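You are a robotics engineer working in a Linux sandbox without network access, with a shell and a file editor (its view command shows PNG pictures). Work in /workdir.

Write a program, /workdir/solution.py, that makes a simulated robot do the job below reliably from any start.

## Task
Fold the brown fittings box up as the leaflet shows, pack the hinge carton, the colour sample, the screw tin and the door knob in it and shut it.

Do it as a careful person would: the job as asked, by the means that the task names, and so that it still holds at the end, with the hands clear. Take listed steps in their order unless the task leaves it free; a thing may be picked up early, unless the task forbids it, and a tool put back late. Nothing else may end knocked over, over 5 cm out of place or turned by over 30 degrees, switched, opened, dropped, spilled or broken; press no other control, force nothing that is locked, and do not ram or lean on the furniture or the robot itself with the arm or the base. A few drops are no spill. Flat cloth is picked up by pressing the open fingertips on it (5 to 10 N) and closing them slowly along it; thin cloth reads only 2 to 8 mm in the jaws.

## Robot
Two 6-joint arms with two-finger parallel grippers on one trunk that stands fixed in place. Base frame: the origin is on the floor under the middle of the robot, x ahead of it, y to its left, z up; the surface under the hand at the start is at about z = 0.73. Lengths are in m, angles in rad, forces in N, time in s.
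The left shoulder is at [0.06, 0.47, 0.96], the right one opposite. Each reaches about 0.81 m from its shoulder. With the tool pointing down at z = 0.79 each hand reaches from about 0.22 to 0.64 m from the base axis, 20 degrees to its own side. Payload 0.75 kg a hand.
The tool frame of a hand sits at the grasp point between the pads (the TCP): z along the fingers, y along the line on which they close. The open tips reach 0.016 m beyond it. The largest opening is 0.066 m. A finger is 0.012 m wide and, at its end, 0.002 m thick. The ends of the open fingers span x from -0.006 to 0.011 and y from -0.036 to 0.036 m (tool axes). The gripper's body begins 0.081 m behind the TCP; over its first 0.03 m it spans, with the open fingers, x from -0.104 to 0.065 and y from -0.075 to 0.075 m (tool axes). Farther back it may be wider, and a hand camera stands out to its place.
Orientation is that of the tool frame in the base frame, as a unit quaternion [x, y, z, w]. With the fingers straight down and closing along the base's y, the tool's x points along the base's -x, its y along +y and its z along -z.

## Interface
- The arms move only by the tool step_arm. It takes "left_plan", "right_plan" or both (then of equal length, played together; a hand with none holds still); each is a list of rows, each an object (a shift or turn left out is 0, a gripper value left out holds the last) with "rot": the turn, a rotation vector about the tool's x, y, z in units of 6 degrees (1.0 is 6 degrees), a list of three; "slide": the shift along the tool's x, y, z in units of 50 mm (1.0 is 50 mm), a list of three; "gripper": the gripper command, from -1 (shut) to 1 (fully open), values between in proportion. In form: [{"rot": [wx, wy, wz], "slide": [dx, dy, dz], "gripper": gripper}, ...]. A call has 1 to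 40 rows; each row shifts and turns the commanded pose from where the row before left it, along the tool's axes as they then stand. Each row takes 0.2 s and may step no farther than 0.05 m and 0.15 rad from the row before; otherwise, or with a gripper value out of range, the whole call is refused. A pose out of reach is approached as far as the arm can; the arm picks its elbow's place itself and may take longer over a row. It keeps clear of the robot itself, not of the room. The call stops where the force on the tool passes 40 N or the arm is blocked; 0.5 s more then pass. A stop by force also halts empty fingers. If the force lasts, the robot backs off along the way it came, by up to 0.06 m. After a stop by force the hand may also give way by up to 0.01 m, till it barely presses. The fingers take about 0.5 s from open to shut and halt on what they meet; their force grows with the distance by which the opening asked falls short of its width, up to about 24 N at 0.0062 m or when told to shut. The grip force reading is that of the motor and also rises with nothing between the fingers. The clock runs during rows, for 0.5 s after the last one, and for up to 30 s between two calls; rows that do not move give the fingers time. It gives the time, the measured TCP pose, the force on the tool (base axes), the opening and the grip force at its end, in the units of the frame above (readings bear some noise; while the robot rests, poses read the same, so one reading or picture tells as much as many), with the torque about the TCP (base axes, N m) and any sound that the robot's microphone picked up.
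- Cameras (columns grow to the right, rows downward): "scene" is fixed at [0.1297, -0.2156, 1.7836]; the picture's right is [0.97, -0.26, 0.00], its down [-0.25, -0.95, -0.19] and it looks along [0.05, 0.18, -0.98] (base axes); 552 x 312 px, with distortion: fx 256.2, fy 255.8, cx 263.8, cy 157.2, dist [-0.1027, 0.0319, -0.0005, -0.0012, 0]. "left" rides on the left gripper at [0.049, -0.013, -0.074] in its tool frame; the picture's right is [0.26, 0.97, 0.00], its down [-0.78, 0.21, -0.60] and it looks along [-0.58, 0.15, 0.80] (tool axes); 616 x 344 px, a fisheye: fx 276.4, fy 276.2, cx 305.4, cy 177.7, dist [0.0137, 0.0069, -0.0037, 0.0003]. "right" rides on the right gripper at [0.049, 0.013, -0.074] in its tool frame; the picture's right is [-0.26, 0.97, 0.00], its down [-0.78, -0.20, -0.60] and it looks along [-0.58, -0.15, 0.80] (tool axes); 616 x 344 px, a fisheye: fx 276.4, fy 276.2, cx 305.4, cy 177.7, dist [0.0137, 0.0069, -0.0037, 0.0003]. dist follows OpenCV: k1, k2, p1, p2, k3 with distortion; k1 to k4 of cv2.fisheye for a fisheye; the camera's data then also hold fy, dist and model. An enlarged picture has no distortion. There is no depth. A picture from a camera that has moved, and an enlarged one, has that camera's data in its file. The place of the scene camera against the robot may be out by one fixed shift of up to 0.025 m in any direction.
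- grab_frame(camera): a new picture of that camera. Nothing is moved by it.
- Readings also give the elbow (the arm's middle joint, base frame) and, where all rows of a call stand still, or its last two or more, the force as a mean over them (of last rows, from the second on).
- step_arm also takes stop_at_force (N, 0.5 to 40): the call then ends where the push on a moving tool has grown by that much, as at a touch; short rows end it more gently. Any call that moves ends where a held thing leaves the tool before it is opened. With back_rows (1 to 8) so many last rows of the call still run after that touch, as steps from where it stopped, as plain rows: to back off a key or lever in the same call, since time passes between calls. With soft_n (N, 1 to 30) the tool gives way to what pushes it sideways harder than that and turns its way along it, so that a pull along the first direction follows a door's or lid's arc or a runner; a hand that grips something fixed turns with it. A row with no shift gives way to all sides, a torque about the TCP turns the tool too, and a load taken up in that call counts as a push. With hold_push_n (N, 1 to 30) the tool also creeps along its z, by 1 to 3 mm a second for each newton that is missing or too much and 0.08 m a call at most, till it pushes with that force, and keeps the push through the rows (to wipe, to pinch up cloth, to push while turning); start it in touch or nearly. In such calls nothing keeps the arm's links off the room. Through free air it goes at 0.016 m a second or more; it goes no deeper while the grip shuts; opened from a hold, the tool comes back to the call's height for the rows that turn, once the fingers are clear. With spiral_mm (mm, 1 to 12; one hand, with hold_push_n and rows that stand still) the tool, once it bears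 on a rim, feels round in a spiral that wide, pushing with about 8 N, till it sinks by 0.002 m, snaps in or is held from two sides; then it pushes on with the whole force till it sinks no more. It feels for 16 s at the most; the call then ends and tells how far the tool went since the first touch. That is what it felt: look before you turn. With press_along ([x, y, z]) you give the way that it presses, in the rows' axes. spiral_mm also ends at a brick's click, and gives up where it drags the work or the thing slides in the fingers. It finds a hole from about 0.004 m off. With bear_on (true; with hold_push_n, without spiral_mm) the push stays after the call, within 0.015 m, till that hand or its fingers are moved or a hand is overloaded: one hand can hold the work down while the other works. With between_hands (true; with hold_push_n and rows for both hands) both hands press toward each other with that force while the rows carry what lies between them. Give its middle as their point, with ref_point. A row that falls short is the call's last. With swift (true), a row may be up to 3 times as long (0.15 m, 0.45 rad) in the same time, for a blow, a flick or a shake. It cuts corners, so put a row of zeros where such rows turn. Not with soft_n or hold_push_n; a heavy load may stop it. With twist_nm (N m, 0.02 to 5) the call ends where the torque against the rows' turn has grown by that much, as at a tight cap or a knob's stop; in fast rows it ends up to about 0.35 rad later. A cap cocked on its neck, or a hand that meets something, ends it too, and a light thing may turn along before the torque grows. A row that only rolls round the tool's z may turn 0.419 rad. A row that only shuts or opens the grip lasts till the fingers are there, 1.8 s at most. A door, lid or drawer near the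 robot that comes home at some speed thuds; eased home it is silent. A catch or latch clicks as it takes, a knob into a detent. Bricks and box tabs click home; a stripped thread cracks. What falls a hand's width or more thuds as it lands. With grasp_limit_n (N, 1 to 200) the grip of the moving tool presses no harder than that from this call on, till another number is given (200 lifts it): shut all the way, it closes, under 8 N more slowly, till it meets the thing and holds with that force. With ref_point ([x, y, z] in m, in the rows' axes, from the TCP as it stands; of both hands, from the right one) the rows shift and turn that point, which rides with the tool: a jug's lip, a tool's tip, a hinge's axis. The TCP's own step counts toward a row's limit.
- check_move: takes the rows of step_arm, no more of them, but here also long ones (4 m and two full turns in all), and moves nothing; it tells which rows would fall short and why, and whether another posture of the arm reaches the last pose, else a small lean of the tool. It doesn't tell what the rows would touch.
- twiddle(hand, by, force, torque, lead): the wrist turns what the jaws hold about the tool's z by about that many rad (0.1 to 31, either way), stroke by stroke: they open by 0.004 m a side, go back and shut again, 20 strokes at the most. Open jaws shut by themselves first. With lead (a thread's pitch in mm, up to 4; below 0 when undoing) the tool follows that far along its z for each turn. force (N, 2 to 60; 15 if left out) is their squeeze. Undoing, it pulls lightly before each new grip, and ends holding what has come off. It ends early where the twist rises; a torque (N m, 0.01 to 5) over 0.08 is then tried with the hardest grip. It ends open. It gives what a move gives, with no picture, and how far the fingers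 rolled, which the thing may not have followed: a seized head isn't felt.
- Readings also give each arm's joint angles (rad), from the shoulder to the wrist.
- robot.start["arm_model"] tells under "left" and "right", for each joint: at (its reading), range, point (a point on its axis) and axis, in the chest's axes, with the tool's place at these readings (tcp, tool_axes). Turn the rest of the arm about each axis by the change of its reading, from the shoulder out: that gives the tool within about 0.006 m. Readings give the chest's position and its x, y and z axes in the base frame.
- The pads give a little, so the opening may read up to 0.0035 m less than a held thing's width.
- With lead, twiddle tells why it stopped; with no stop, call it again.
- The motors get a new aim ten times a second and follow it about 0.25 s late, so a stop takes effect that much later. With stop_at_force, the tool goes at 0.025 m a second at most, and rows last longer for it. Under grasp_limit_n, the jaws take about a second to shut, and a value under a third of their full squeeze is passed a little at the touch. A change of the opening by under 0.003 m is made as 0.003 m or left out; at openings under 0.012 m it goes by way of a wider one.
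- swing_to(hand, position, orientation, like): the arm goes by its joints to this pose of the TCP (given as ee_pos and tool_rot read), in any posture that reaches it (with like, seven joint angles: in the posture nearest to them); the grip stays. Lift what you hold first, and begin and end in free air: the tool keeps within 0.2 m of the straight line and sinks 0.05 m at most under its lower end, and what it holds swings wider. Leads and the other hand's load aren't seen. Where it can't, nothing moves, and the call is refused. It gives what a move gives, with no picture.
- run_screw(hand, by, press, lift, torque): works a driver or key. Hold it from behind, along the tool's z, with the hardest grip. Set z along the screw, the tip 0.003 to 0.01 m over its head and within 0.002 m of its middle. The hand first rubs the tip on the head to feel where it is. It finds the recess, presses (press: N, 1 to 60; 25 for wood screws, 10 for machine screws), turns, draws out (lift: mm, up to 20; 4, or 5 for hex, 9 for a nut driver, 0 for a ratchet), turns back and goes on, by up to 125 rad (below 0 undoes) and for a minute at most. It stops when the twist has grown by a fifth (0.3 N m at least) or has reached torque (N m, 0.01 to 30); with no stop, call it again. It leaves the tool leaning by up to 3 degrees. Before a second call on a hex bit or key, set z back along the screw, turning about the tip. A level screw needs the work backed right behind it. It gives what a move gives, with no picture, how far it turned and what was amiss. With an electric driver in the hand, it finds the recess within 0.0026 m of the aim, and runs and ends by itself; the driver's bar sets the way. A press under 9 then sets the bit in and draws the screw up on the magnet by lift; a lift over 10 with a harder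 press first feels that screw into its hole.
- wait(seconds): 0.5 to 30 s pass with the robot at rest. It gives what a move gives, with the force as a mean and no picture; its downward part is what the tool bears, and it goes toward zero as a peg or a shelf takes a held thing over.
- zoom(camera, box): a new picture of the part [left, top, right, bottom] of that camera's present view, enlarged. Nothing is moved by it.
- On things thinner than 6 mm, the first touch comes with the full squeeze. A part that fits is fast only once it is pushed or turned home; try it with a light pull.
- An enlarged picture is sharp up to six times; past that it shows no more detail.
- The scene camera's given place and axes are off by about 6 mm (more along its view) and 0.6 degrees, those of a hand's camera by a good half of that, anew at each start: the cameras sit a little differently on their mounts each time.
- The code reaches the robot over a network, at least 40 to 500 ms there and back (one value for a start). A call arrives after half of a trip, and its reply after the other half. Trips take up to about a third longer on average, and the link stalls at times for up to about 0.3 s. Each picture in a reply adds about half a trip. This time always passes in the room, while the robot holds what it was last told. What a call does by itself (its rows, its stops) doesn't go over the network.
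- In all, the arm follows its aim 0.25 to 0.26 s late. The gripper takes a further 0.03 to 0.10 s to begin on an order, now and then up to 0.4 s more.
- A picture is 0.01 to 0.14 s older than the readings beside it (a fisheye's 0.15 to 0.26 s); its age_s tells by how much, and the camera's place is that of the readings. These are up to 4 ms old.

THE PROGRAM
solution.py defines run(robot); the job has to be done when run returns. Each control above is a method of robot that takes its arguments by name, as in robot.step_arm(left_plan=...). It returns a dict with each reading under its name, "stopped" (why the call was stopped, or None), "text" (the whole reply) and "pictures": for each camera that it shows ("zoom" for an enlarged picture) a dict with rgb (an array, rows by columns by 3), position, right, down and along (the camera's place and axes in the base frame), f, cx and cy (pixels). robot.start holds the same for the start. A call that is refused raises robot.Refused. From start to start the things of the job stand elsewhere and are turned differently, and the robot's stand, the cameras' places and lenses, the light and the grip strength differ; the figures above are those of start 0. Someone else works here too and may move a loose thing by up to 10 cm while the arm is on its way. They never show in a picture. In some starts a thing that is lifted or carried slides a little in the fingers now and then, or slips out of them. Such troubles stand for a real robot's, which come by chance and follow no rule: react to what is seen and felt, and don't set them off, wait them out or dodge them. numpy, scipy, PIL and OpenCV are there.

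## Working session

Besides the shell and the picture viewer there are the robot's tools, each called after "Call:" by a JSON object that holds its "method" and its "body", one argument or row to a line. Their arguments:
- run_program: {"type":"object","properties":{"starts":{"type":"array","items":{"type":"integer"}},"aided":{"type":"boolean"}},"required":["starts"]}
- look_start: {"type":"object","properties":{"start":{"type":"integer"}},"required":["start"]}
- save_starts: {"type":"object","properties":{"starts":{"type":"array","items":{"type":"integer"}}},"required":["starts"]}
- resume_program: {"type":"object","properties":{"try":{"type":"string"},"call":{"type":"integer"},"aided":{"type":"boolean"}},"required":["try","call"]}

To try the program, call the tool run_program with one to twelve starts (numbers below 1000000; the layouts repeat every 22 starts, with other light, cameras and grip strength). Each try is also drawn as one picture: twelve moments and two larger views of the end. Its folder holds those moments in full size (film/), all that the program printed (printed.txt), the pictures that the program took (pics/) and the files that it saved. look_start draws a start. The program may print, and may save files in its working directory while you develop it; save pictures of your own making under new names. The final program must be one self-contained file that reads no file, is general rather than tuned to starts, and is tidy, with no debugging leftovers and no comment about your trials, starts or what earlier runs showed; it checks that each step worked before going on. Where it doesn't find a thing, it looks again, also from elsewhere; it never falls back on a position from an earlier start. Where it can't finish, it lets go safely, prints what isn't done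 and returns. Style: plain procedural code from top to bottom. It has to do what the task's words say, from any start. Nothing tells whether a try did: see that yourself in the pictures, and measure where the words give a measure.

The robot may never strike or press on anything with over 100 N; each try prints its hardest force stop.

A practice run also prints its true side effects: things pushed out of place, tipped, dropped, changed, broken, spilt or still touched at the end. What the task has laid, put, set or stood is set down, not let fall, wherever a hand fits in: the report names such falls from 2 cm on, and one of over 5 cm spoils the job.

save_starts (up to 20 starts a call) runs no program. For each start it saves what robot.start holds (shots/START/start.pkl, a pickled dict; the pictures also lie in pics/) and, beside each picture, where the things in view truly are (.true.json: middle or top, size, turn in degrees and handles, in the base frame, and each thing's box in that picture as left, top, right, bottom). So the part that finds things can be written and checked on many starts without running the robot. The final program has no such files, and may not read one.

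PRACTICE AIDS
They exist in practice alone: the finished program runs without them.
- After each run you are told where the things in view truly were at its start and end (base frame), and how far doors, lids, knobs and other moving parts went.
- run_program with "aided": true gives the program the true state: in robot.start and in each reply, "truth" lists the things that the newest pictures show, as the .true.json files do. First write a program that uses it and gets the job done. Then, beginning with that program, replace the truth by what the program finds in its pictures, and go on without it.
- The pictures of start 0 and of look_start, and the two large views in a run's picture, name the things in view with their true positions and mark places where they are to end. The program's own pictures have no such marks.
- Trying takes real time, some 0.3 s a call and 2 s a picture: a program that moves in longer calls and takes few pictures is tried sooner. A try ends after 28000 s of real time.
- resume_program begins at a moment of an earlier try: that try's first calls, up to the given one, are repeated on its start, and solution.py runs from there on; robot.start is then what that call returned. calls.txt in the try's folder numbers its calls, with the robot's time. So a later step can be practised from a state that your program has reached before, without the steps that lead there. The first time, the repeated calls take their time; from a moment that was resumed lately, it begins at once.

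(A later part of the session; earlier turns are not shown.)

```bash
cd /workdir && cat src/3_*.py
```

```text
# ---------------------------------------------------------------- pictures

def project(picture, points):
    """The pixels at which points of the base frame appear."""
    x, y, z = np.moveaxis((points - picture["position"]) @ picture["axes"], -1, 0)
    k = picture["dist"]
    if picture["model"] == "fisheye":
        radius = np.hypot(x, y) + 1e-9
        t = np.arctan2(radius, z)
        scale = t * (1 + k[0] * t ** 2 + k[1] * t ** 4 + k[2] * t ** 6 + k[3] * t ** 8) / radius
        scale = np.where(t < 1.15, scale, 1e3)
    else:
        squared = (x * x + y * y) / (z * z)
        scale = (1 + k[0] * squared + k[1] * squared ** 2 + k[4] * squared ** 3) / z
    return np.stack([picture["cx"] + picture["f"] * x * scale, picture["cy"] + picture["fy"] * y * scale], -1)


def sampled(image, pixels, outside=0.0):
    pixels = np.clip(pixels, -100, 2000).astype(np.float32)
    return cv2.remap(image, pixels[..., 0], pixels[..., 1], cv2.INTER_LINEAR, borderValue=(outside,) * 3)


def given_camera(data):
    """Place and axes of a camera as the robot gives them."""
    left, _, right = np.linalg.svd(np.column_stack([data["right"], data["down"], data["along"]]))
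    return Pose(np.array(data["position"]) * 1000, left @ right)


def hand_camera(hand, q, offsets, mount):
    tool = forward(hand, q + offsets)
    return Pose(tool.p + tool.R @ mount.p, tool.R @ mount.R)


def arm_spheres(hand, q, width, fingers_only=False):
    """Centres and radii of spheres that cover an arm."""
    _, (start, _, elbow, wrist, _, _), tool = links(hand, q)
    parts = [(0, sign * (width / 2 + y), z, radius) for sign in (1, -1) for y, z, radius in (
        (2, 10, 7), (5, -2, 12), (9, -18, 18), (15, -40, 27), (28, -62, 30))]
    spheres = []
    if not fingers_only:
        spheres += [(*centre, 65) for centre in (start - 70 * UP, *np.linspace(start, elbow, 6))]
        spheres += [(*centre, 45) for centre in np.linspace(elbow, wrist, 9)]
        parts += [(0, 0, -160, 50), (0, -40, -95, 50), (0, 40, -95, 50), (-85, 0, -115, 45), (50, 0, -85, 42)]
    return np.array(spheres + [(*(tool.p + tool.R @ part[:3]), part[3]) for part in parts])


def behind_robot(picture, points):
    """Which of the points the arms or their stand hide from the camera."""
    eye = picture["position"]
    ray, centres = unit(points - eye), picture["spheres"][:, :3] - eye
    along = ray @ centres.T
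    arms = np.any((dot(centres, centres) - along ** 2 < picture["spheres"][:, 3] ** 2) & (along > 0), axis=-1)
    return arms | (eye[0] < STAND[0]) & (np.cross(STAND - eye, ray)[..., 1] > 0)


def as_picture(camera, data):
    """A picture with its calibrated camera, and with how brown and how light each pixel is."""
    colour = cv2.GaussianBlur(data["rgb"].astype(np.float32), (0, 0), 0.8)
    red, green, blue = cv2.split(colour)
    spheres = [arm_spheres(hand, joints(hand) + ARM[hand]["offsets"], opening(hand), hand == camera) for hand in HANDS]
    picture = {"camera": camera, "colour": colour, "spheres": np.vstack(spheres),
               "brown": (red - green) / (red + green + 8) + 0.4 * (green - blue) / (green + blue + 8),
               "light": np.log(colour.mean(2) + 8), "model": data.get("model"), "dist": data.get("dist", np.zeros(5)),
               "f": data["f"], "fy": data.get("fy", data["f"]), "cx": data["cx"], "cy": data["cy"]}
    picture["dark"] = (picture["light"] < np.percentile(picture["light"], 80) - 0.7).astype(np.float32)
    if camera == "scene":
        given, error = given_camera(data), CAMERA[camera]["error"]
        picture.update(position=given.p + error[:3], axes=rotation(error[3:]) @ given.R)
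    else:
        place = hand_camera(camera, joints(camera), ARM[camera]["offsets"], CAMERA[camera]["mount"])
        picture.update(position=place.p, axes=place.R, joints=joints(camera))
    return picture


def take(camera):
    return as_picture(camera, call("grab_frame", camera=camera)["pictures"][camera])


def zoom_on(points, margin):
    """The part of the scene camera's view that holds the points, enlarged."""
    scene = as_picture("scene", ROBOT["link"].start["pictures"]["scene"])
    pixels = project(scene, np.vstack([points + margin * level(heading) for heading in range(0, 360, 45)]))
    size = np.array(scene["light"].shape[::-1])
    extent = size * min(1, max(np.ptp(pixels, axis=0) / size))
    corner = np.clip((pixels.min(0) + pixels.max(0) - extent) / 2, 0, size - extent)
    reply = call("zoom", camera="scene", box=[*corner.tolist(), *(corner + extent).tolist()])
    return as_picture("scene", reply["pictures"]["zoom"])


def plane_grid(middle, radius, cell):
    """Level points round a middle: columns run along x and rows along y."""
    span = np.arange(-int(radius / cell), int(radius / cell) + 1) * cell
    return middle + np.stack([*np.meshgrid(span, span), np.zeros((len(span), len(span)))], -1)


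def shadow_mask(picture, polygons, middle, radius, cell):
    """What the polygons cover of the plane grid, as the camera sees them."""
    eye, half = picture["position"], int(radius / cell)
    mask = np.zeros((2 * half + 1, 2 * half + 1), np.uint8)
    for polygon in polygons:
        cast = eye + (polygon - eye) * ((middle[2] - eye[2]) / (polygon[:, 2:] - eye[2]))
        cv2.fillPoly(mask, [np.round(((cast - middle)[:, :2] / cell + half) * 16).astype(np.int32)], 1, shift=4)
    return mask


def grown(mask, cells):
    return cv2.dilate(mask, cv2.getStructuringElement(cv2.MORPH_ELLIPSE, (2 * int(cells) + 1,) * 2))


def mean_under(image, mask):
    """The mean of the image under the mask, for every place of the mask's middle."""
    return cv2.filter2D(image, -1, mask.astype(np.float32) / mask.sum(), borderType=cv2.BORDER_CONSTANT)


# ---------------------------------------------------------------- following the box

FAIR, GOOD = 0.2, 0.3  # merits of a match between the box's model and the pictures


def flat_map():
    """The number of the panel, from 1, at each millimetre of the flat blank."""
    labels = np.zeros((720, 320), np.uint8)
    for number, panel in enumerate(PANELS.values(), 1):
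        cv2.fillPoly(labels, [np.round((panel.outline + (160, 360)) * 16).astype(np.int32)], number, shift=4)
    return labels


FLAT_MAP = flat_map()


def panel_at(flat):
    cell = np.round(np.clip(flat[..., :2] + (160, 360), 0, (319, 719))).astype(int)
    return FLAT_MAP[cell[..., 1], cell[..., 0]].astype(int) - 1


def rim_samples():
    """Points along each panel's rim on both faces, with the way outward, the face and the panel's number."""
    samples = []
    for number, panel in enumerate(PANELS.values()):
        corners = np.insert(panel.outline, 2, CARD / 2, axis=1)
        following = np.roll(corners, -1, axis=0)
        sense = np.sign(np.cross(corners, following)[:, 2].sum())
        for a, b in zip(corners, following):
            count = int(length(b - a) / 6) if length(b - a) > 12 else 0
            for i, face in itertools.product(range(count), (1, -1)):
                samples.append((*(a + (b - a) * (i + 0.5) / count + face * UP * CARD / 2),
                                *np.cross(unit(b - a), UP) * sense, face, number))
    samples = np.array(samples)
    return samples[:, :3], samples[:, 3:6], samples[:, 6], samples[:, 7].astype(int)


RIM_POINT, RIM_OUTWARD, RIM_FACE, RIM_PANEL = rim_samples()
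RIM_CUT = panel_at(RIM_POINT + 3.5 * RIM_OUTWARD) < 0


def first_hits(rotations, shifts, eye, points):
    """For rays from the eye through points: the first panel met, and how far along, as a share of the way."""
    start = np.einsum("kji,kj->ki", rotations, eye - shifts)
    ray = (points - eye) @ rotations
    share = (CARD / 2 - start[:, 2:]) / np.where(np.abs(ray[..., 2]) < 1e-6, 1e-6, ray[..., 2])
    met = panel_at(start[:, None] + share[..., None] * ray) == np.arange(len(NAMES))[:, None]
    share = np.where(met & (share > 0), share, np.inf)
    return share.argmin(0), share.min(0)


def visible_edges(picture, box, names):
    """The rim samples of these panels that should show as edges in the picture."""
    frames = panel_frames(box["angles"])
    rotations, shifts = (np.array(part) for part in zip(*frames.values()))
    eye = to_box(picture["position"], box)
    chosen = np.isin(RIM_PANEL, [NAMES.index(name) for name in names])
    panel = RIM_PANEL[chosen]
    point = np.einsum("nij,nj->ni", rotations[panel], RIM_POINT[chosen]) + shifts[panel]
    outward = np.einsum("nij,nj->ni", rotations[panel], RIM_OUTWARD[chosen])
    face = rotations[panel][:, :, 2] * RIM_FACE[chosen, None]
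    ray, tangent = unit(point - eye), np.cross(outward, face)
    contour = (dot(face, ray) < 0) != (dot(outward, ray) < 0)
    ridge = (dot(face, ray) < 0) & (dot(outward, ray) < -0.3) & RIM_CUT[chosen]
    away = unit(np.cross(tangent, ray))
    away *= np.sign(dot(away, outward + face))[:, None]
    behind, depth = first_hits(rotations, shifts, eye, point + 2.5 * away)
    gap = np.abs(dot(point - shifts[behind], rotations[behind][:, :, 2]) - CARD / 2)
    free = contour & np.isinf(depth)
    shown = free | contour & (depth > 1) & (gap > 4) | ridge & (depth > 1)
    shown &= (1 - first_hits(rotations, shifts, eye, point)[1]) * length(point - eye) < 3
    pixel, aside, along = (project(picture, from_box(point + step, box)) for step in (0, away, tangent))
    normal = unit(along - pixel)[:, ::-1] * (1, -1)
    scale = dot(aside - pixel, normal)
    shown &= np.all((pixel > 3) & (pixel < np.array(picture["light"].shape[::-1]) - 4), axis=1)
    shown &= ~behind_robot(picture, from_box(point, box))
    edges = {"panel": panel, "point": point, "away": away, "pixel": pixel, "free": free, "scale": np.abs(scale),
             "normal": normal * np.sign(scale)[:, None], "weight": np.minimum(1, length(along - pixel))}
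    return {key: value[shown] for key, value in edges.items()}


def edge_strength(picture, edges, reach):
    """How much the picture looks like each edge, at half pixels up to the reach to both sides of it.

    Against the room an edge is where the card's colour ends, against other card where the light changes.
    Also tells where there is no card, and where dark parts of the robot may be in the way.
    """
    offsets = np.arange(-reach - 2, reach + 2.1, 0.5)
    pixels = edges["pixel"][:, None] + offsets[:, None] * edges["normal"][:, None]
    colours = CAMERA[picture["camera"]]
    card = (sampled(picture["brown"], pixels) - colours["table"]) / (colours["card"] - colours["table"])
    light = sampled(picture["light"], pixels)
    dark = ((sampled(picture["dark"], pixels, 1) > 0.3) & (card < 0.6)).astype(np.uint8)
    hidden = cv2.dilate(dark, np.ones((1, 13), np.uint8))[:, 4:-4] > 0
    card = np.clip(card, -0.3, 1.5)
    inside, outside = card[:, :-8], card[:, 8:]
    shading = np.abs(light[:, :-8] - light[:, 8:]) / 0.35 * (np.minimum(inside, outside) > 0.5)
    strength = np.where(edges["free"][:, None], (inside - outside) * (outside < 0.7), shading)
    return strength * ~hidden, (inside < 0.4) & ~hidden, hidden


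def agreement(pictures, box, names, play=0):
    """The evidence for the panels' edges being within the play of where the model has them, and how much was seen."""
    evidence = seen = 0.0
    reach = 6 if play else 1
    astray = np.maximum(0, np.abs(np.arange(-reach, reach + 0.1, 0.5)) - 1)
    for picture in pictures:
        edges = visible_edges(picture, box, names)
        if len(edges["point"]):
            strength, bare, hidden = edge_strength(picture, edges, reach)
            near = np.clip(1 - astray / (1e-6 + play * edges["scale"][:, None]), 0, 1)
            weight = edges["weight"] * ~(hidden * near).any(1) * np.where(edges["free"], 1, 0.6)
            evidence += weight @ ((np.clip(strength, 0, 1) * near).max(1) - 0.3 - 0.4 * (bare | (near < 0.5)).all(1))
            seen += weight.sum()
    return evidence, seen


def edge_equations(picture, box, names, creases, reach):
    """The pixels by which edges lie off the model, and how these follow the box, its creases and the camera."""
    edges = visible_edges(picture, box, names)
    if not len(edges["point"]):
        return np.zeros((0, 9 + len(creases))), np.zeros(0), np.zeros(0)
    strength = edge_strength(picture, edges, reach)[0]
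    rows, best = np.arange(len(strength)), np.clip(strength.argmax(1), 1, strength.shape[1] - 2)
    before, peak, after = (strength[rows, best + i] for i in (-1, 0, 1))
    fine = np.clip((before - after) / np.minimum(before - 2 * peak + after, -1e-6) / 2, -1, 1)
    found = (peak > 0.35) & (peak >= np.maximum(before, after)) & (np.minimum(before, after) > 0)
    if reach > 4:
        found &= edges["free"]
    point, away, frames = edges["point"], edges["away"], panel_frames(box["angles"])
    outward = away @ box_axes(box).T
    columns = [outward[:, 0], outward[:, 1], np.cross(from_box(point, box) - box["centre"], outward)[:, 2] / 57.3]
    for name in creases:
        R, shift = frames[name]
        pivot, axis = R @ (PANELS[name].crease + UP * CARD / 2) + shift, R @ np.cross(PANELS[name].outward, UP)
        carried = np.isin(edges["panel"], [NAMES.index(other_name) for other_name in carried_by(name)])
        columns.append(carried * dot(np.cross(axis, point - pivot), away) / 57.3)
    columns += [*-outward.T, *np.cross(outward, from_box(point, box) - picture["position"]).T / 57.3]
    spread = np.hypot(0.5 + reach / 8, 0.5 * edges["scale"])
    slopes = np.column_stack(columns) * (edges["scale"] / spread)[:, None]
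    weight = edges["weight"] * np.where(edges["free"], 1, 0.3) / 3
    return slopes[found], (((best + fine) / 2 - reach) / spread)[found], weight[found]


def fit_model(pictures, box, names, creases, reaches, box_play, camera_play):
    """Shifts the box, its creases and the cameras, each within its play, till the edges match the pictures.

    Returns the inverse of the covariance of these changes.
    """
    shared = 3 + len(creases)
    play = np.array([*box_play, *creases.values(), *np.repeat(camera_play, 3).tolist() * len(pictures)], float)
    total = np.zeros(len(play))
    for reach in reaches:
        parts = [edge_equations(picture, box, names, creases, reach) for picture in pictures]
        slopes = np.vstack([np.hstack([part[0][:, :shared], np.kron(np.eye(len(parts))[i], part[0][:, shared:])])
                            for i, part in enumerate(parts)])
        misses, weight = (np.concatenate([part[i] for part in parts]) for i in (1, 2))
        change = np.zeros(len(play))
        for _ in range(5):
            trust = weight / (1 + (misses - slopes @ change) ** 2)
            information = slopes.T @ (slopes * trust[:, None]) + np.diag(play ** -2)
            change = np.linalg.solve(information, slopes.T @ (trust * misses) - total / play ** 2)
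        total += change
        box.update(centre=box["centre"] + (*change[:2], 0), heading=box["heading"] + change[2])
        box["angles"] = {**box["angles"], **{name: box["angles"][name] + c for name, c in zip(creases, change[3:])}}
        for picture, shift in zip(pictures, change[shared:].reshape(-1, 6)):
            picture.update(position=picture["position"] + shift[:3], axes=rotation(shift[3:]) @ picture["axes"])
    return information


def search_box(picture, box, radius, turns):
    """The box laid where its outline best covers what is brown, within a radius and at one of the turns."""
    cell, size = 4, 380
    grid = plane_grid(box["centre"], radius + size, cell)
    pixels = project(picture, grid)
    brown = sampled(picture["brown"], pixels)
    clear = (sampled(picture["dark"], pixels, 1) < 0.3) & ~behind_robot(picture, grid)
    if clear.sum() < 500:
        return dict(box)
    card = np.clip((brown - np.percentile(brown[clear], 25)) / 0.05 - 1.8, -1, 1).astype(np.float32) * clear
    near = length(grid - box["centre"]) <= radius
    best, found = -np.inf, None
    for heading in box["heading"] + np.array(turns):
        mask = shadow_mask(picture, outlines({**box, "heading": heading}), box["centre"], size, cell)
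        ring = grown(mask, 25 / cell) - mask
        score = np.where(near, mean_under(card, mask) - mean_under(card, ring), -np.inf)
        if score.max() > best:
            best, found = score.max(), {**box, "heading": heading, "centre": grid.reshape(-1, 3)[score.argmax()]}
    return found


def learn_colours(picture, box):
    """Notes how brown the flat blank and the table round it are to this camera."""
    grid = plane_grid(box["centre"], 380, 4)
    pixels = project(picture, grid)
    brown = sampled(picture["brown"], pixels)
    clear = (sampled(picture["dark"], pixels, 1) < 0.3) & ~behind_robot(picture, grid)
    mask = shadow_mask(picture, outlines(box), box["centre"], 380, 4)
    card, table = brown[clear & (mask > 0)], brown[clear & (grown(mask, 10) > mask)]
    if min(len(card), len(table)) < 100 or np.median(card) - np.median(table) < 0.06:
        raise RuntimeError("the flat box is not to be seen")
    CAMERA[picture["camera"]].update(card=np.median(card), table=np.median(table))


def merit(pictures, box, names):
    """How well the pictures bear the panels out: the mean evidence for the edges that are seen."""
    evidence, seen = agreement(pictures, box, names)
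    return evidence / seen if seen > 15 else -1.0


def matches(pictures, box, names):
    return merit(pictures, box, names) > FAIR


def scan_creases(pictures, box, ranges, names):
    """Sets a group of creases to the angles, within their ranges, that the pictures bear out best."""
    spacing = 2 if len(ranges) == 1 else 4
    options = [{**box["angles"], **dict(zip(ranges, angles))}
               for angles in itertools.product(*(np.arange(low, high + 1, spacing) for low, high in ranges.values()))]
    box["angles"] = max(options, key=lambda angles: agreement(pictures, {**box, "angles": angles}, names, 8)[0])


def unworked(groups):
    """The panels that hang on none of the creases in the groups."""
    return [name for name in NAMES if not any(name in carried_by(crease) for group in groups for crease in group)]


def interpreted(pictures, guess, groups, slack=1):
    """The merit of the box as the pictures show it near a guess, and that box. Slack gives the cameras more play."""
    pictures, box = [dict(picture) for picture in pictures], dict(guess)
    fit_model(pictures, box, unworked(groups), {}, (14, 8, 5, 3), (10, 10, 3), (0.3 * slack, 0.05 * slack))
    for i, group in enumerate(groups):
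        scan_creases(pictures, box, group, set(unworked(groups[i + 1:])).difference(unworked([group])))
    loose = carried_by("back wall") if is_tray() else NAMES[1:]
    bent = {name: 3 for name in loose if abs(box["angles"][name]) > 3}
    fit_model(pictures, box, NAMES, bent, (3, 2, 2), (2, 2, 1), (0.7, 0.15))
    return merit(pictures, box, NAMES), box


def find_again(pictures, groups):
    """The box as it is found when it has moved, whatever the angles of its creases are within their ranges."""
    ranges, found = groups[0] if groups else {}, []
    for share in np.linspace(0, 1, 7 if ranges else 1):
        angles = {name: low + share * (high - low) for name, (low, high) in ranges.items()}
        box = search_box(pictures[0], {**BOX, "angles": {**BOX["angles"], **angles}}, 130, range(-44, 45, 4))
        fit_model([dict(p) for p in pictures], box, unworked(groups), {}, (14, 8, 5, 3), (10, 10, 3), (0.3, 0.05))
        found.append(box)
    return max(found, key=lambda box: agreement(pictures, box, unworked(groups))[0])


def look(*groups, hands=HANDS):
    """Brings BOX up to date. Each group gives creases that have been worked, with the range that each may be in."""
    pictures = [zoom_on(np.vstack(outlines(BOX)), 25)] + [take(hand) for hand in hands if not aim(hand).force.any()]
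    results = [interpreted(pictures, BOX, groups)]
    if results[0][0] < GOOD:
        results += [interpreted(pictures, {**BOX, "centre": from_box(shift * V)}, groups, slack)
                    for shift, slack in ((10, 1), (-10, 1), (0, 8))]
        pictures[0] = zoom_on(np.vstack(outlines(BOX)), 130)
        results.append(interpreted(pictures, find_again(pictures, groups), groups))
    best, box = max(results, key=lambda result: result[0])
    if best < FAIR:
        raise RuntimeError("the box is not to be seen")
    BOX.update(box)
```

```bash
cd /workdir && cat src/6_*.py
```

```text
# ---------------------------------------------------------------- folding

def holding(hand, u, v, pitch, roll):
    """Shut fingertips on a panel that lies on the table."""
    return within_reach(hand, at((u, v, CARD + 6 * sin(pitch + 10)), upright(hand, pitch, roll), width=0))


def hold_down(hand, pose, force):
    move({hand: [above(pose, 10)]})
    move({hand: [pose._replace(force=-2 * UP), pose._replace(force=-force * UP)]}, pace=4, still=1)


def lift_off(*hands):
    move({hand: [aim(hand)._replace(force=NO_FORCE), above(aim(hand), 12)] for hand in hands}, pace=6)


def behind_side(s, angle, ahead=0, push=0, down=0):
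    """The lowest corner of the outer fingertip at the edge of a side that stands at an angle."""
    R = spun(upright(hand_at(1), 18 if s > 0 else 10, 4 * s), UP, 10 * s)
    point = np.array([s * (91.5 + 51 * cos(angle) + CARD / 2 * sin(angle) - ahead), 55, 51 * sin(angle)])
    return at(point, R, outer_corner(R, s), OPEN, unit(-55 * s * U - point) * push - UP * down)


def outer_corner(R, s):
    return fingertip(R, s * U, OPEN) + lowest_corner(R)


def touch_table(s):
    """Puts a fingertip down just beyond the edge of a side, and tells at what height it reads the table."""
    hand = hand_at(1)
    move({hand: [above(behind_side(s, 0, -7), 8)]}, pace=15)
    settle(hand)
    move({hand: [behind_side(s, 0, -7, 0, 4)]}, pace=4, still=1)
    return whereabouts(hand, outer_corner(aim(hand).R, s))[2]


def take_up(s):
    """Presses a fingertip against the edge of a flat side and takes it up by friction, while the other hand holds."""
    pusher, holder = hand_at(1), hand_at(-1)
    held = aim(holder)
    touch_table(s)
    pushes, against = (4, 4, 9, 9, 9, 14, 14), s * box_axes() @ U / 2
    move({pusher: [behind_side(s, 0, 0, push, 4) for push in pushes],
          holder: [held._replace(force=held.force + push * against) for push in pushes]}, pace=3, still=1)
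    short = np.clip(142.5 - s * whereabouts(pusher, outer_corner(aim(pusher).R, s))[0], 0, 6)
    move({pusher: [behind_side(s, 0, short, 14, 10)]}, still=1)
    move({pusher: [behind_side(s, angle, short, push, down) for angle, push, down in (
        (0, 14, 5), (4, 14, 2), (12, 14, 1), (20, 14, 2), (30, 14, 3), (48, 12, 4))]}, pace=2.5, still=10)
    move({pusher: [behind_side(s, 48, -8), behind_side(s, 25, -16)], holder: [held]}, pace=10, still=2)
    look({f"{SIDES[s]} side": (0, 50)})


def press_side_over(s):
    """Presses a side that has come up so far over that it springs back to upright."""
    hand, bent = hand_at(1), angle_of(f"{SIDES[s]} side")
    table = touch_table(s)
    move({hand: [above(behind_side(s, 0, -7), 3), above(behind_side(s, bent), -3 * bent ** 0.5)]}, pace=10)
    R = upright(hand, 10)
    part = fingertip(R, s * U, 50)
    way = [within_reach(hand, at((s * (91.5 - inward), 55, z), R, part, 50))
           for inward, z in ((-12, 36), (4, 40), (20, 38), (31, 31), (37, 25), (39, 22))]
    move({hand: way[:-1]}, pace=7)
    slant = np.array([-0.4 * s, 0, -0.92])
    for force in range(4, 29, 3):
        move({hand: [pressing(way[-1], force * slant)]}, still=2)
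        u, _, z = whereabouts(hand, part)
        if 180 - heading_of((91.5 - s * u, z - table - 2.8)) > 149:
            break
    move({hand: [pressing(way[-1], 0.55 * force * slant)]})
    wait(12)
    way_back = ((33, 30), (18, 40), (-5, 50), (-10, 90))
    move({hand: [at((s * (91.5 - inward), 55, z), R, part) for inward, z in way_back]}, pace=12)


def raise_side(s):
    name, pusher, holder = f"{SIDES[s]} side", hand_at(1), hand_at(-1)
    stay = (55, 0, 40, 12) if s < 0 else (-52, 0, 40, 0)
    come_close({holder: above(holding(holder, *stay), 70), pusher: above(behind_side(s, 0, -7), 70)})
    hold_down(holder, holding(holder, *stay), 24)
    for least in (45, 11, 11):
        if angle_of(name) < least:
            take_up(s)
    if angle_of(name) >= 11:
        press_side_over(s)
    lift_off(*HANDS)


def fold_side(s):
    """Raises a side. If it stays flat the box is moved a little: the table's edge or the stand may be in the way."""
    try:
        raise_side(s)
    except RuntimeError as trouble:
        recover(trouble)
    inspect({f"{SIDES[s]} side": (0, 96)})
    if angle_of(f"{SIDES[s]} side") < 45 and not out_of_place():
        goal = work_place()
        drag_blank({**goal, "centre": goal["centre"] + (15 if BOX["centre"][0] < 395 else -5) * U})


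def on_ear(hand, s, angle, flipped, width, rise=0):
    """Jaws astride the ear at the hand's end of a side, with the ear turned in by the angle."""
    e = end_of(hand)
    R = spun(upright(hand, 0), UP, s * e * max(10, angle) + 180 * flipped)
    point = s * (91.5 - 36 * sin(angle)), e * (83.3 + 36 * cos(angle)), 38 + rise
    return within_reach(hand, at(point, R, width=width))


def wrist_twist(hand, poses):
    """The most that the last joint has to turn along a way."""
    q, most = inverse(hand, poses[0]), 0
    for pose in poses:
        q = inverse(hand, pose, q)
        most = max(most, abs(q[5]))
    return most


def fold_ear(s, e):
    """Grips an ear and turns it so far in that it springs back to square."""
    name, hand, holder = f"{SIDES[s]} {ENDS[e]} ear", hand_at(e), hand_at(-e)
    first, top = angle_of(name), 150
    flipped = min((0, 1), key=lambda flip: 0.1 * flip + wrist_twist(
        hand, [on_ear(hand, s, angle, flip, 0) for angle in np.linspace(first, top, 20)]))
    stay = 0, -112 * e, 35, -10 * s
    come_close({holder: above(holding(holder, *stay), 70), hand: on_ear(hand, s, first, flipped, 54, 50)})
    hold_down(holder, holding(holder, *stay), 20)
    move({hand: [on_ear(hand, s, first, flipped, 54, 25), on_ear(hand, s, first, flipped, 54)]}, pace=15)
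    settle(hand)
    first = max(10, first)
    move({hand: [on_ear(hand, s, first, flipped, 0)]}, closing=9, still=2)
    move({hand: [on_ear(hand, s, angle, flipped, 0) for angle in steps(first, top, 19)]})
    wait(10)
    move({hand: [on_ear(hand, s, angle, flipped, 0) for angle in steps(top, 90, 9)]
          + [on_ear(hand, s, 90, flipped, 30), on_ear(hand, s, 90, flipped, 30, 70)]}, closing=10)
    lift_off(holder)


def on_near_side(width, rise=0):
    return at((-91.5, -35, 36 + rise), upright(hand_at(-1), 20), width=width)


def under_front(angle, radius, tilt):
    """The lower fingertip on the outer face of the front wall, so far from its foot."""
    R = across(tilt)
    point = (-25, 86.6 + radius * cos(angle), max(6, radius * sin(angle)))
    return at(point, R, fingertip(R, V, OPEN), OPEN)


def raise_front():
    """One hand lifts the box till the other can get under the front wall and stand it up."""
    hand, lifter = hand_at(1), hand_at(-1)
    come_close({lifter: on_near_side(44, 60), hand: above(under_front(0, 130, 50), 50)})
    move({lifter: [on_near_side(44, 25), on_near_side(44)], hand: [above(under_front(0, 130, 50), 8)]}, pace=15)
    settle(hand)
    grip(lifter, 0, closing=9)
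    move({lifter: [on_near_side(0, max(0, 42 - 107 * sin(angle_of("front wall"))))]}, pace=10, still=1)
    move({hand: [under_front(0, 130, 50), under_front(0, 88, 50)]}, pace=10)
    move({lifter: [on_near_side(0), pressing(on_near_side(0), -8 * UP)], hand: [under_front(8, 90, 50)]}, pace=8)
    move({hand: [under_front(angle, 93, 50 - angle / 5) for angle in steps(8, 86, 13)]})
    wait(5)
    move({hand: [under_front(angle, 93, 50 - angle / 5) for angle in steps(86, 30, 7)] + [under_front(30, 150, 44)]})
    move({lifter: [on_near_side(0), on_near_side(30), on_near_side(30, 70)]}, closing=10)


def hold_behind_front(hand, pose):
    holder = other(hand)
    come_close({holder: above(holding(holder, 0, -112, 35, -10), 70), hand: pose})
    hold_down(holder, holding(holder, 0, -112, 35, -10), 20)


def levering(front, lean, width, radius=41, gap=0):
    """The inner fingertip on the front wall, with the jaws leaning inward against it."""
    R = across(90 - front - lean)
    point = spot("front wall", 0, 86.6 + radius, {"front wall": front}, CARD + gap)
    return at(point, R, fingertip(R, -V, width), width)


def bend_wall_top():
    """Levers the inner wall over a fingertip, so that the outer of the two creases gives first."""
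    hand, front = hand_at(1), angle_of("front wall")
    start = levering(front, 62 - front, 50, 125, 24)
    hold_behind_front(hand, above(start, 20))
    move({hand: [start, levering(front, 62 - front, 50, 95, 24), levering(50, 15, 36, 41, 10)]}, pace=15)
    settle(hand)
    move({hand: [levering(50, 15, 20)] + [levering(50 - 18 * t, 15 + 78 * t, 20) for t in steps(0, 1, 13)]},
         pace=6, closing=6)
    wait(8)
    move({hand: [levering(38, 50, 20), levering(38, 50, 44, 41, 10), above(levering(38, 50, 44, 41, 10), 80)]},
         pace=20, closing=10)
    lift_off(other(hand))


def jaws(lower, upper, u=0, pitch=0):
    """The pose that has the fingertips at two points, each given as v and z."""
    span, middle = np.subtract(upper, lower), np.add(upper, lower) / 2
    return at((u, *middle), across(heading_of((-span[0], span[1])), pitch), width=length(span))


def roll_front_over():
    """Stands the front wall against the ears and folds the inner wall down over them."""
    hand = hand_at(1)
    hold_behind_front(hand, above(jaws((213, 19), (190, 52), 35, -10), 50))
    move({hand: [jaws((213, 19), (190, 52), 35, -10)]}, pace=20)
    standing_up = ((163, 23), (140, 56)), ((138, 33), (115, 66)), ((94, 33), (69, 66)), ((89, 25), (52, 50))
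    move({hand: [jaws(*tips, 35, -10) for tips in standing_up]}, pace=8, turning=4, still=1)
    folding_down = ((89, 19), (48, 32)), ((89, 13), (53, 17)), ((89, 11), (61, 12))
    move({hand: [pressing(jaws(*tips, 35, -10), -6 * UP) for tips in folding_down]}, pace=5, turning=4, still=1)
    for _ in range(7):  # rocking the jaws walks the tabs along the base
        before = opening(hand)
        move({hand: [at((35, 82, 12), across(min(12, before - 5), -10), width=0)]}, turning=3, closing=4, still=2)
        move({hand: [at((35, 83, 11), across(0, -10))]}, turning=4, still=2)
        if before - 0.4 < opening(hand) < 11:
            break
    assume({"front wall": 90, "wall top": 72, "inner wall": 108} if opening(hand) < 11 else
           {"front wall": 52, "wall top": 55, "inner wall": 45})
    move({hand: [aim(hand)._replace(width=40), above(aim(hand), 100)._replace(width=40)]}, pace=20, closing=5)
    lift_off(other(hand))


def press_tabs_home():
    """Presses on the wall top till the tabs of the inner wall have clicked into their slots."""
    hand = hand_at(1)
    assume(dict.fromkeys(["front wall", *carried_by("far side"), *carried_by("near side")], 90))
    for _ in range(3):
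        come_close({hand: at((0, 83, 120), upright(hand, 0), width=0)})
        pose = at((0, 83, 54), upright(hand, 0))
        move({hand: [above(pose, 10)]}, pace=15)
        settle(hand)
        move({hand: [pressing(pose, -force * UP) for force in range(2, 29, 2)]}, pace=4, still=4)
        lift_off(hand)
        if ROBOT["clicks"]:
            break
        grip_front_wall()
        leave_front_wall()
    else:
        print("the tabs were not heard to click")
    assume({"wall top": 88, "inner wall": 91})


def slope(angle):
    """The direction of a panel behind the box that has been raised by the angle."""
    return np.array([0, -cos(angle), sin(angle)])


def on_lid(back, lid, along, flap=0, beyond=0):
    """A point in the middle of the lid, or so far beyond its end on the flap."""
    return (0, -86.6, CARD / 2) + 51 * slope(back) + along * slope(back + lid) + beyond * slope(back + lid + flap)


def tipped(point, angle):
    """Where a point gets to when the box is tipped up about its front edge."""
    return 87.9 * V + turn(U, -angle) @ (np.asarray(point) - 87.9 * V)


def on_front_wall(width, tip=0, rise=0):
    return at(tipped((0, 83.2, 16 + rise), tip), across(tip), width=width)


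def on_flap(back, lid, flap, width, beyond=22, tip=0, lean=0):
    point = tipped(on_lid(back, lid, 163, flap, beyond), tip)
    return within_reach(hand_at(-1), at(point, across(back + lid + flap + tip + lean - 90), width=width))


def grip_front_wall():
    hand = hand_at(1)
    come_close({hand: on_front_wall(34, rise=70)})
    move({hand: [on_front_wall(34, rise=45), on_front_wall(34)]}, pace=15)
    if not 4 < grip(hand, 0, closing=6) < 13:
        raise RuntimeError("the front wall was missed")


def leave_front_wall():
    move({hand_at(1): [on_front_wall(0), on_front_wall(30), on_front_wall(30, rise=90)]}, closing=6)


def carry_box():
    """Takes the box to its work place by its front wall."""
    hand = hand_at(1)
    grip_front_wall()
    move({hand: [on_front_wall(0, rise=1)]})
    BOX.update(work_place())
    move({hand: [on_front_wall(0, rise=1), on_front_wall(0)]}, pace=8, turning=2)
    settle(hand)
    leave_front_wall()
    inspect()


def raise_back():
    """Tips the box up till the flap can be gripped, and stands the back wall up by it."""
    front, back, tip = hand_at(1), hand_at(-1), 18
    wall, lid = angle_of("back wall"), angle_of("lid")
    if wall + lid < 15:
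        wall, lid = wall - 3, lid - 2
    else:
        tip = 0
    grip_front_wall()
    move({back: route(back, above(on_flap(wall, lid, 0, 60, 80, tip, 10), 40))})
    move({front: [on_front_wall(0, angle) for angle in steps(0, tip, 6)]})
    move({back: [on_flap(wall, lid, 0, 60, beyond, tip, 10) for beyond in (80, 20)]}, pace=20)
    grip(back, 0)
    shares = steps(1, 0, 12)
    move({front: [on_front_wall(0, tip * t) for t in shares],
          back: [on_flap(30 + (wall - 30) * t, lid * t, 0, 0, 20, tip * t, 10 * t) for t in shares]}, pace=45)
    move({back: [on_flap(angle, 0, 0, 0) for angle in steps(30, 90, 12)]})
    wait(8)
    move({back: [on_flap(angle, 0, 0, 0) for angle in steps(90, 52, 7)]
          + [on_flap(52, 0, 0, 40), on_flap(52, 0, 0, 40, 90)]}, closing=10)
    assume({"back wall": 34})
    leave_front_wall()


def on_wing(s, angle, flip, width, back=0, radius=32, lean=15):
    """Jaws round a wing, nearly along its crease, with the wing turned in by the angle."""
    along = slope(angle_of("back wall", "lid"))
    outward = s * U * cos(angle) + slope(angle_of("back wall", "lid") + 90) * sin(angle)
    z = -along * cos(lean) - outward * sin(lean)
    point = on_lid(angle_of("back wall"), angle_of("lid"), 124) + 87 * s * U + radius * outward - back * z
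    return at(point, pointing(z, outward * flip), width=width)


def astride_wing(s, angle, flip, back=0, gap=0):
    """One fingertip under the lid and the other on a wing that is turned in by the angle."""
    half = 90 - angle / 2
    return on_wing(s, 180 - half, flip, 84 * sin(half) - 4, back, 36 * cos(half) - 6 - gap, -15)


def turn_wing(s):
    """Grips a wing and turns it as far in as the fingers allow."""
    hand, first, top = hand_at(-1), angle_of(f"{SIDES[s]} wing"), 155
    flip = min((1, -1), key=lambda f: wrist_twist(hand, [on_wing(s, a, f, 0) for a in steps(first, top, 20)]))
    move({hand: route(hand, on_wing(s, first, flip, 50, 70), free_height(hand))}, still=2)
    look({"back wall": (angle_of("back wall") - 6, angle_of("back wall") + 6)})
    move({hand: [on_wing(s, first, flip, 50, back) for back in (60, 0)]}, pace=20)
    grip(hand, 0, closing=9)
    move({hand: [on_wing(s, angle, flip, 0) for angle in steps(first, top, 21)]})
    wait(10)
    move({hand: [on_wing(s, angle, flip, 0) for angle in steps(top, 88, 9)]
          + [on_wing(s, 88, flip, 26), on_wing(s, 88, flip, 26, 95)]}, closing=10)
    assume({f"{SIDES[s]} wing": 85})


def fold_wing(s):
    """Turns a wing in and pinches it toward the lid, so that it stays a little past square and clears the side."""
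    hand = hand_at(-1)
    grip_front_wall()
    move({hand_at(1): [pressing(on_front_wall(0, rise=-3), -8 * UP)]})
    if angle_of(f"{SIDES[s]} wing") < 78:
        turn_wing(s)
    flip = min((1, -1), key=lambda f: sum(awkwardness(hand, astride_wing(s, angle, f, 0, 16)) for angle in (84, 160)))
    move({hand: route(hand, astride_wing(s, 84, flip, 95, 16), free_height(hand))}, still=2)
    look({f"{SIDES[s]} wing": (0, 120)}, {"flap": (-14, 2)})
    if angle_of(f"{SIDES[s]} wing") > 72:
        move({hand: [astride_wing(s, 84, flip, back, 16) for back in (90, 0)]}, pace=20)
        move({hand: [astride_wing(s, angle, flip) for angle in np.linspace(84, 160, 12)]}, pace=8)
        wait(10)
        move({hand: [astride_wing(s, angle, flip) for angle in steps(160, 84, 7)]
              + [astride_wing(s, 84, flip, 95, 16)]})
    leave_front_wall()


def fold_flap():
    """Turns the flap in, but not so far that it would no longer bear on the front wall."""
    hand, top = hand_at(-1), 105
    grip_front_wall()
    move({hand_at(1): [pressing(on_front_wall(0, rise=-3), -8 * UP)]})
    wall, lid, flap = angle_of("back wall"), angle_of("lid"), angle_of("flap")
    move({hand: route(hand, on_flap(wall, lid, flap, 50, 110), free_height(hand))})
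    move({hand: [on_flap(wall, lid, flap, 50, 24)]}, pace=20)
    grip(hand, 0, closing=9)
    move({hand: [on_flap(*angles, 0, 24) for angles in steps((wall, lid, flap), (28, 0, top), 14)]})
    wait(10)
    move({hand: [on_flap(*angles, 0, 24) for angles in steps((28, 0, top), (33, 0, 62), 7)]
          + [on_flap(33, 0, 62, 30, 24), on_flap(33, 0, 62, 30, 80)]}, closing=10)
    assume({"back wall": 33, "lid": 0, "flap": 60})
    leave_front_wall()
```

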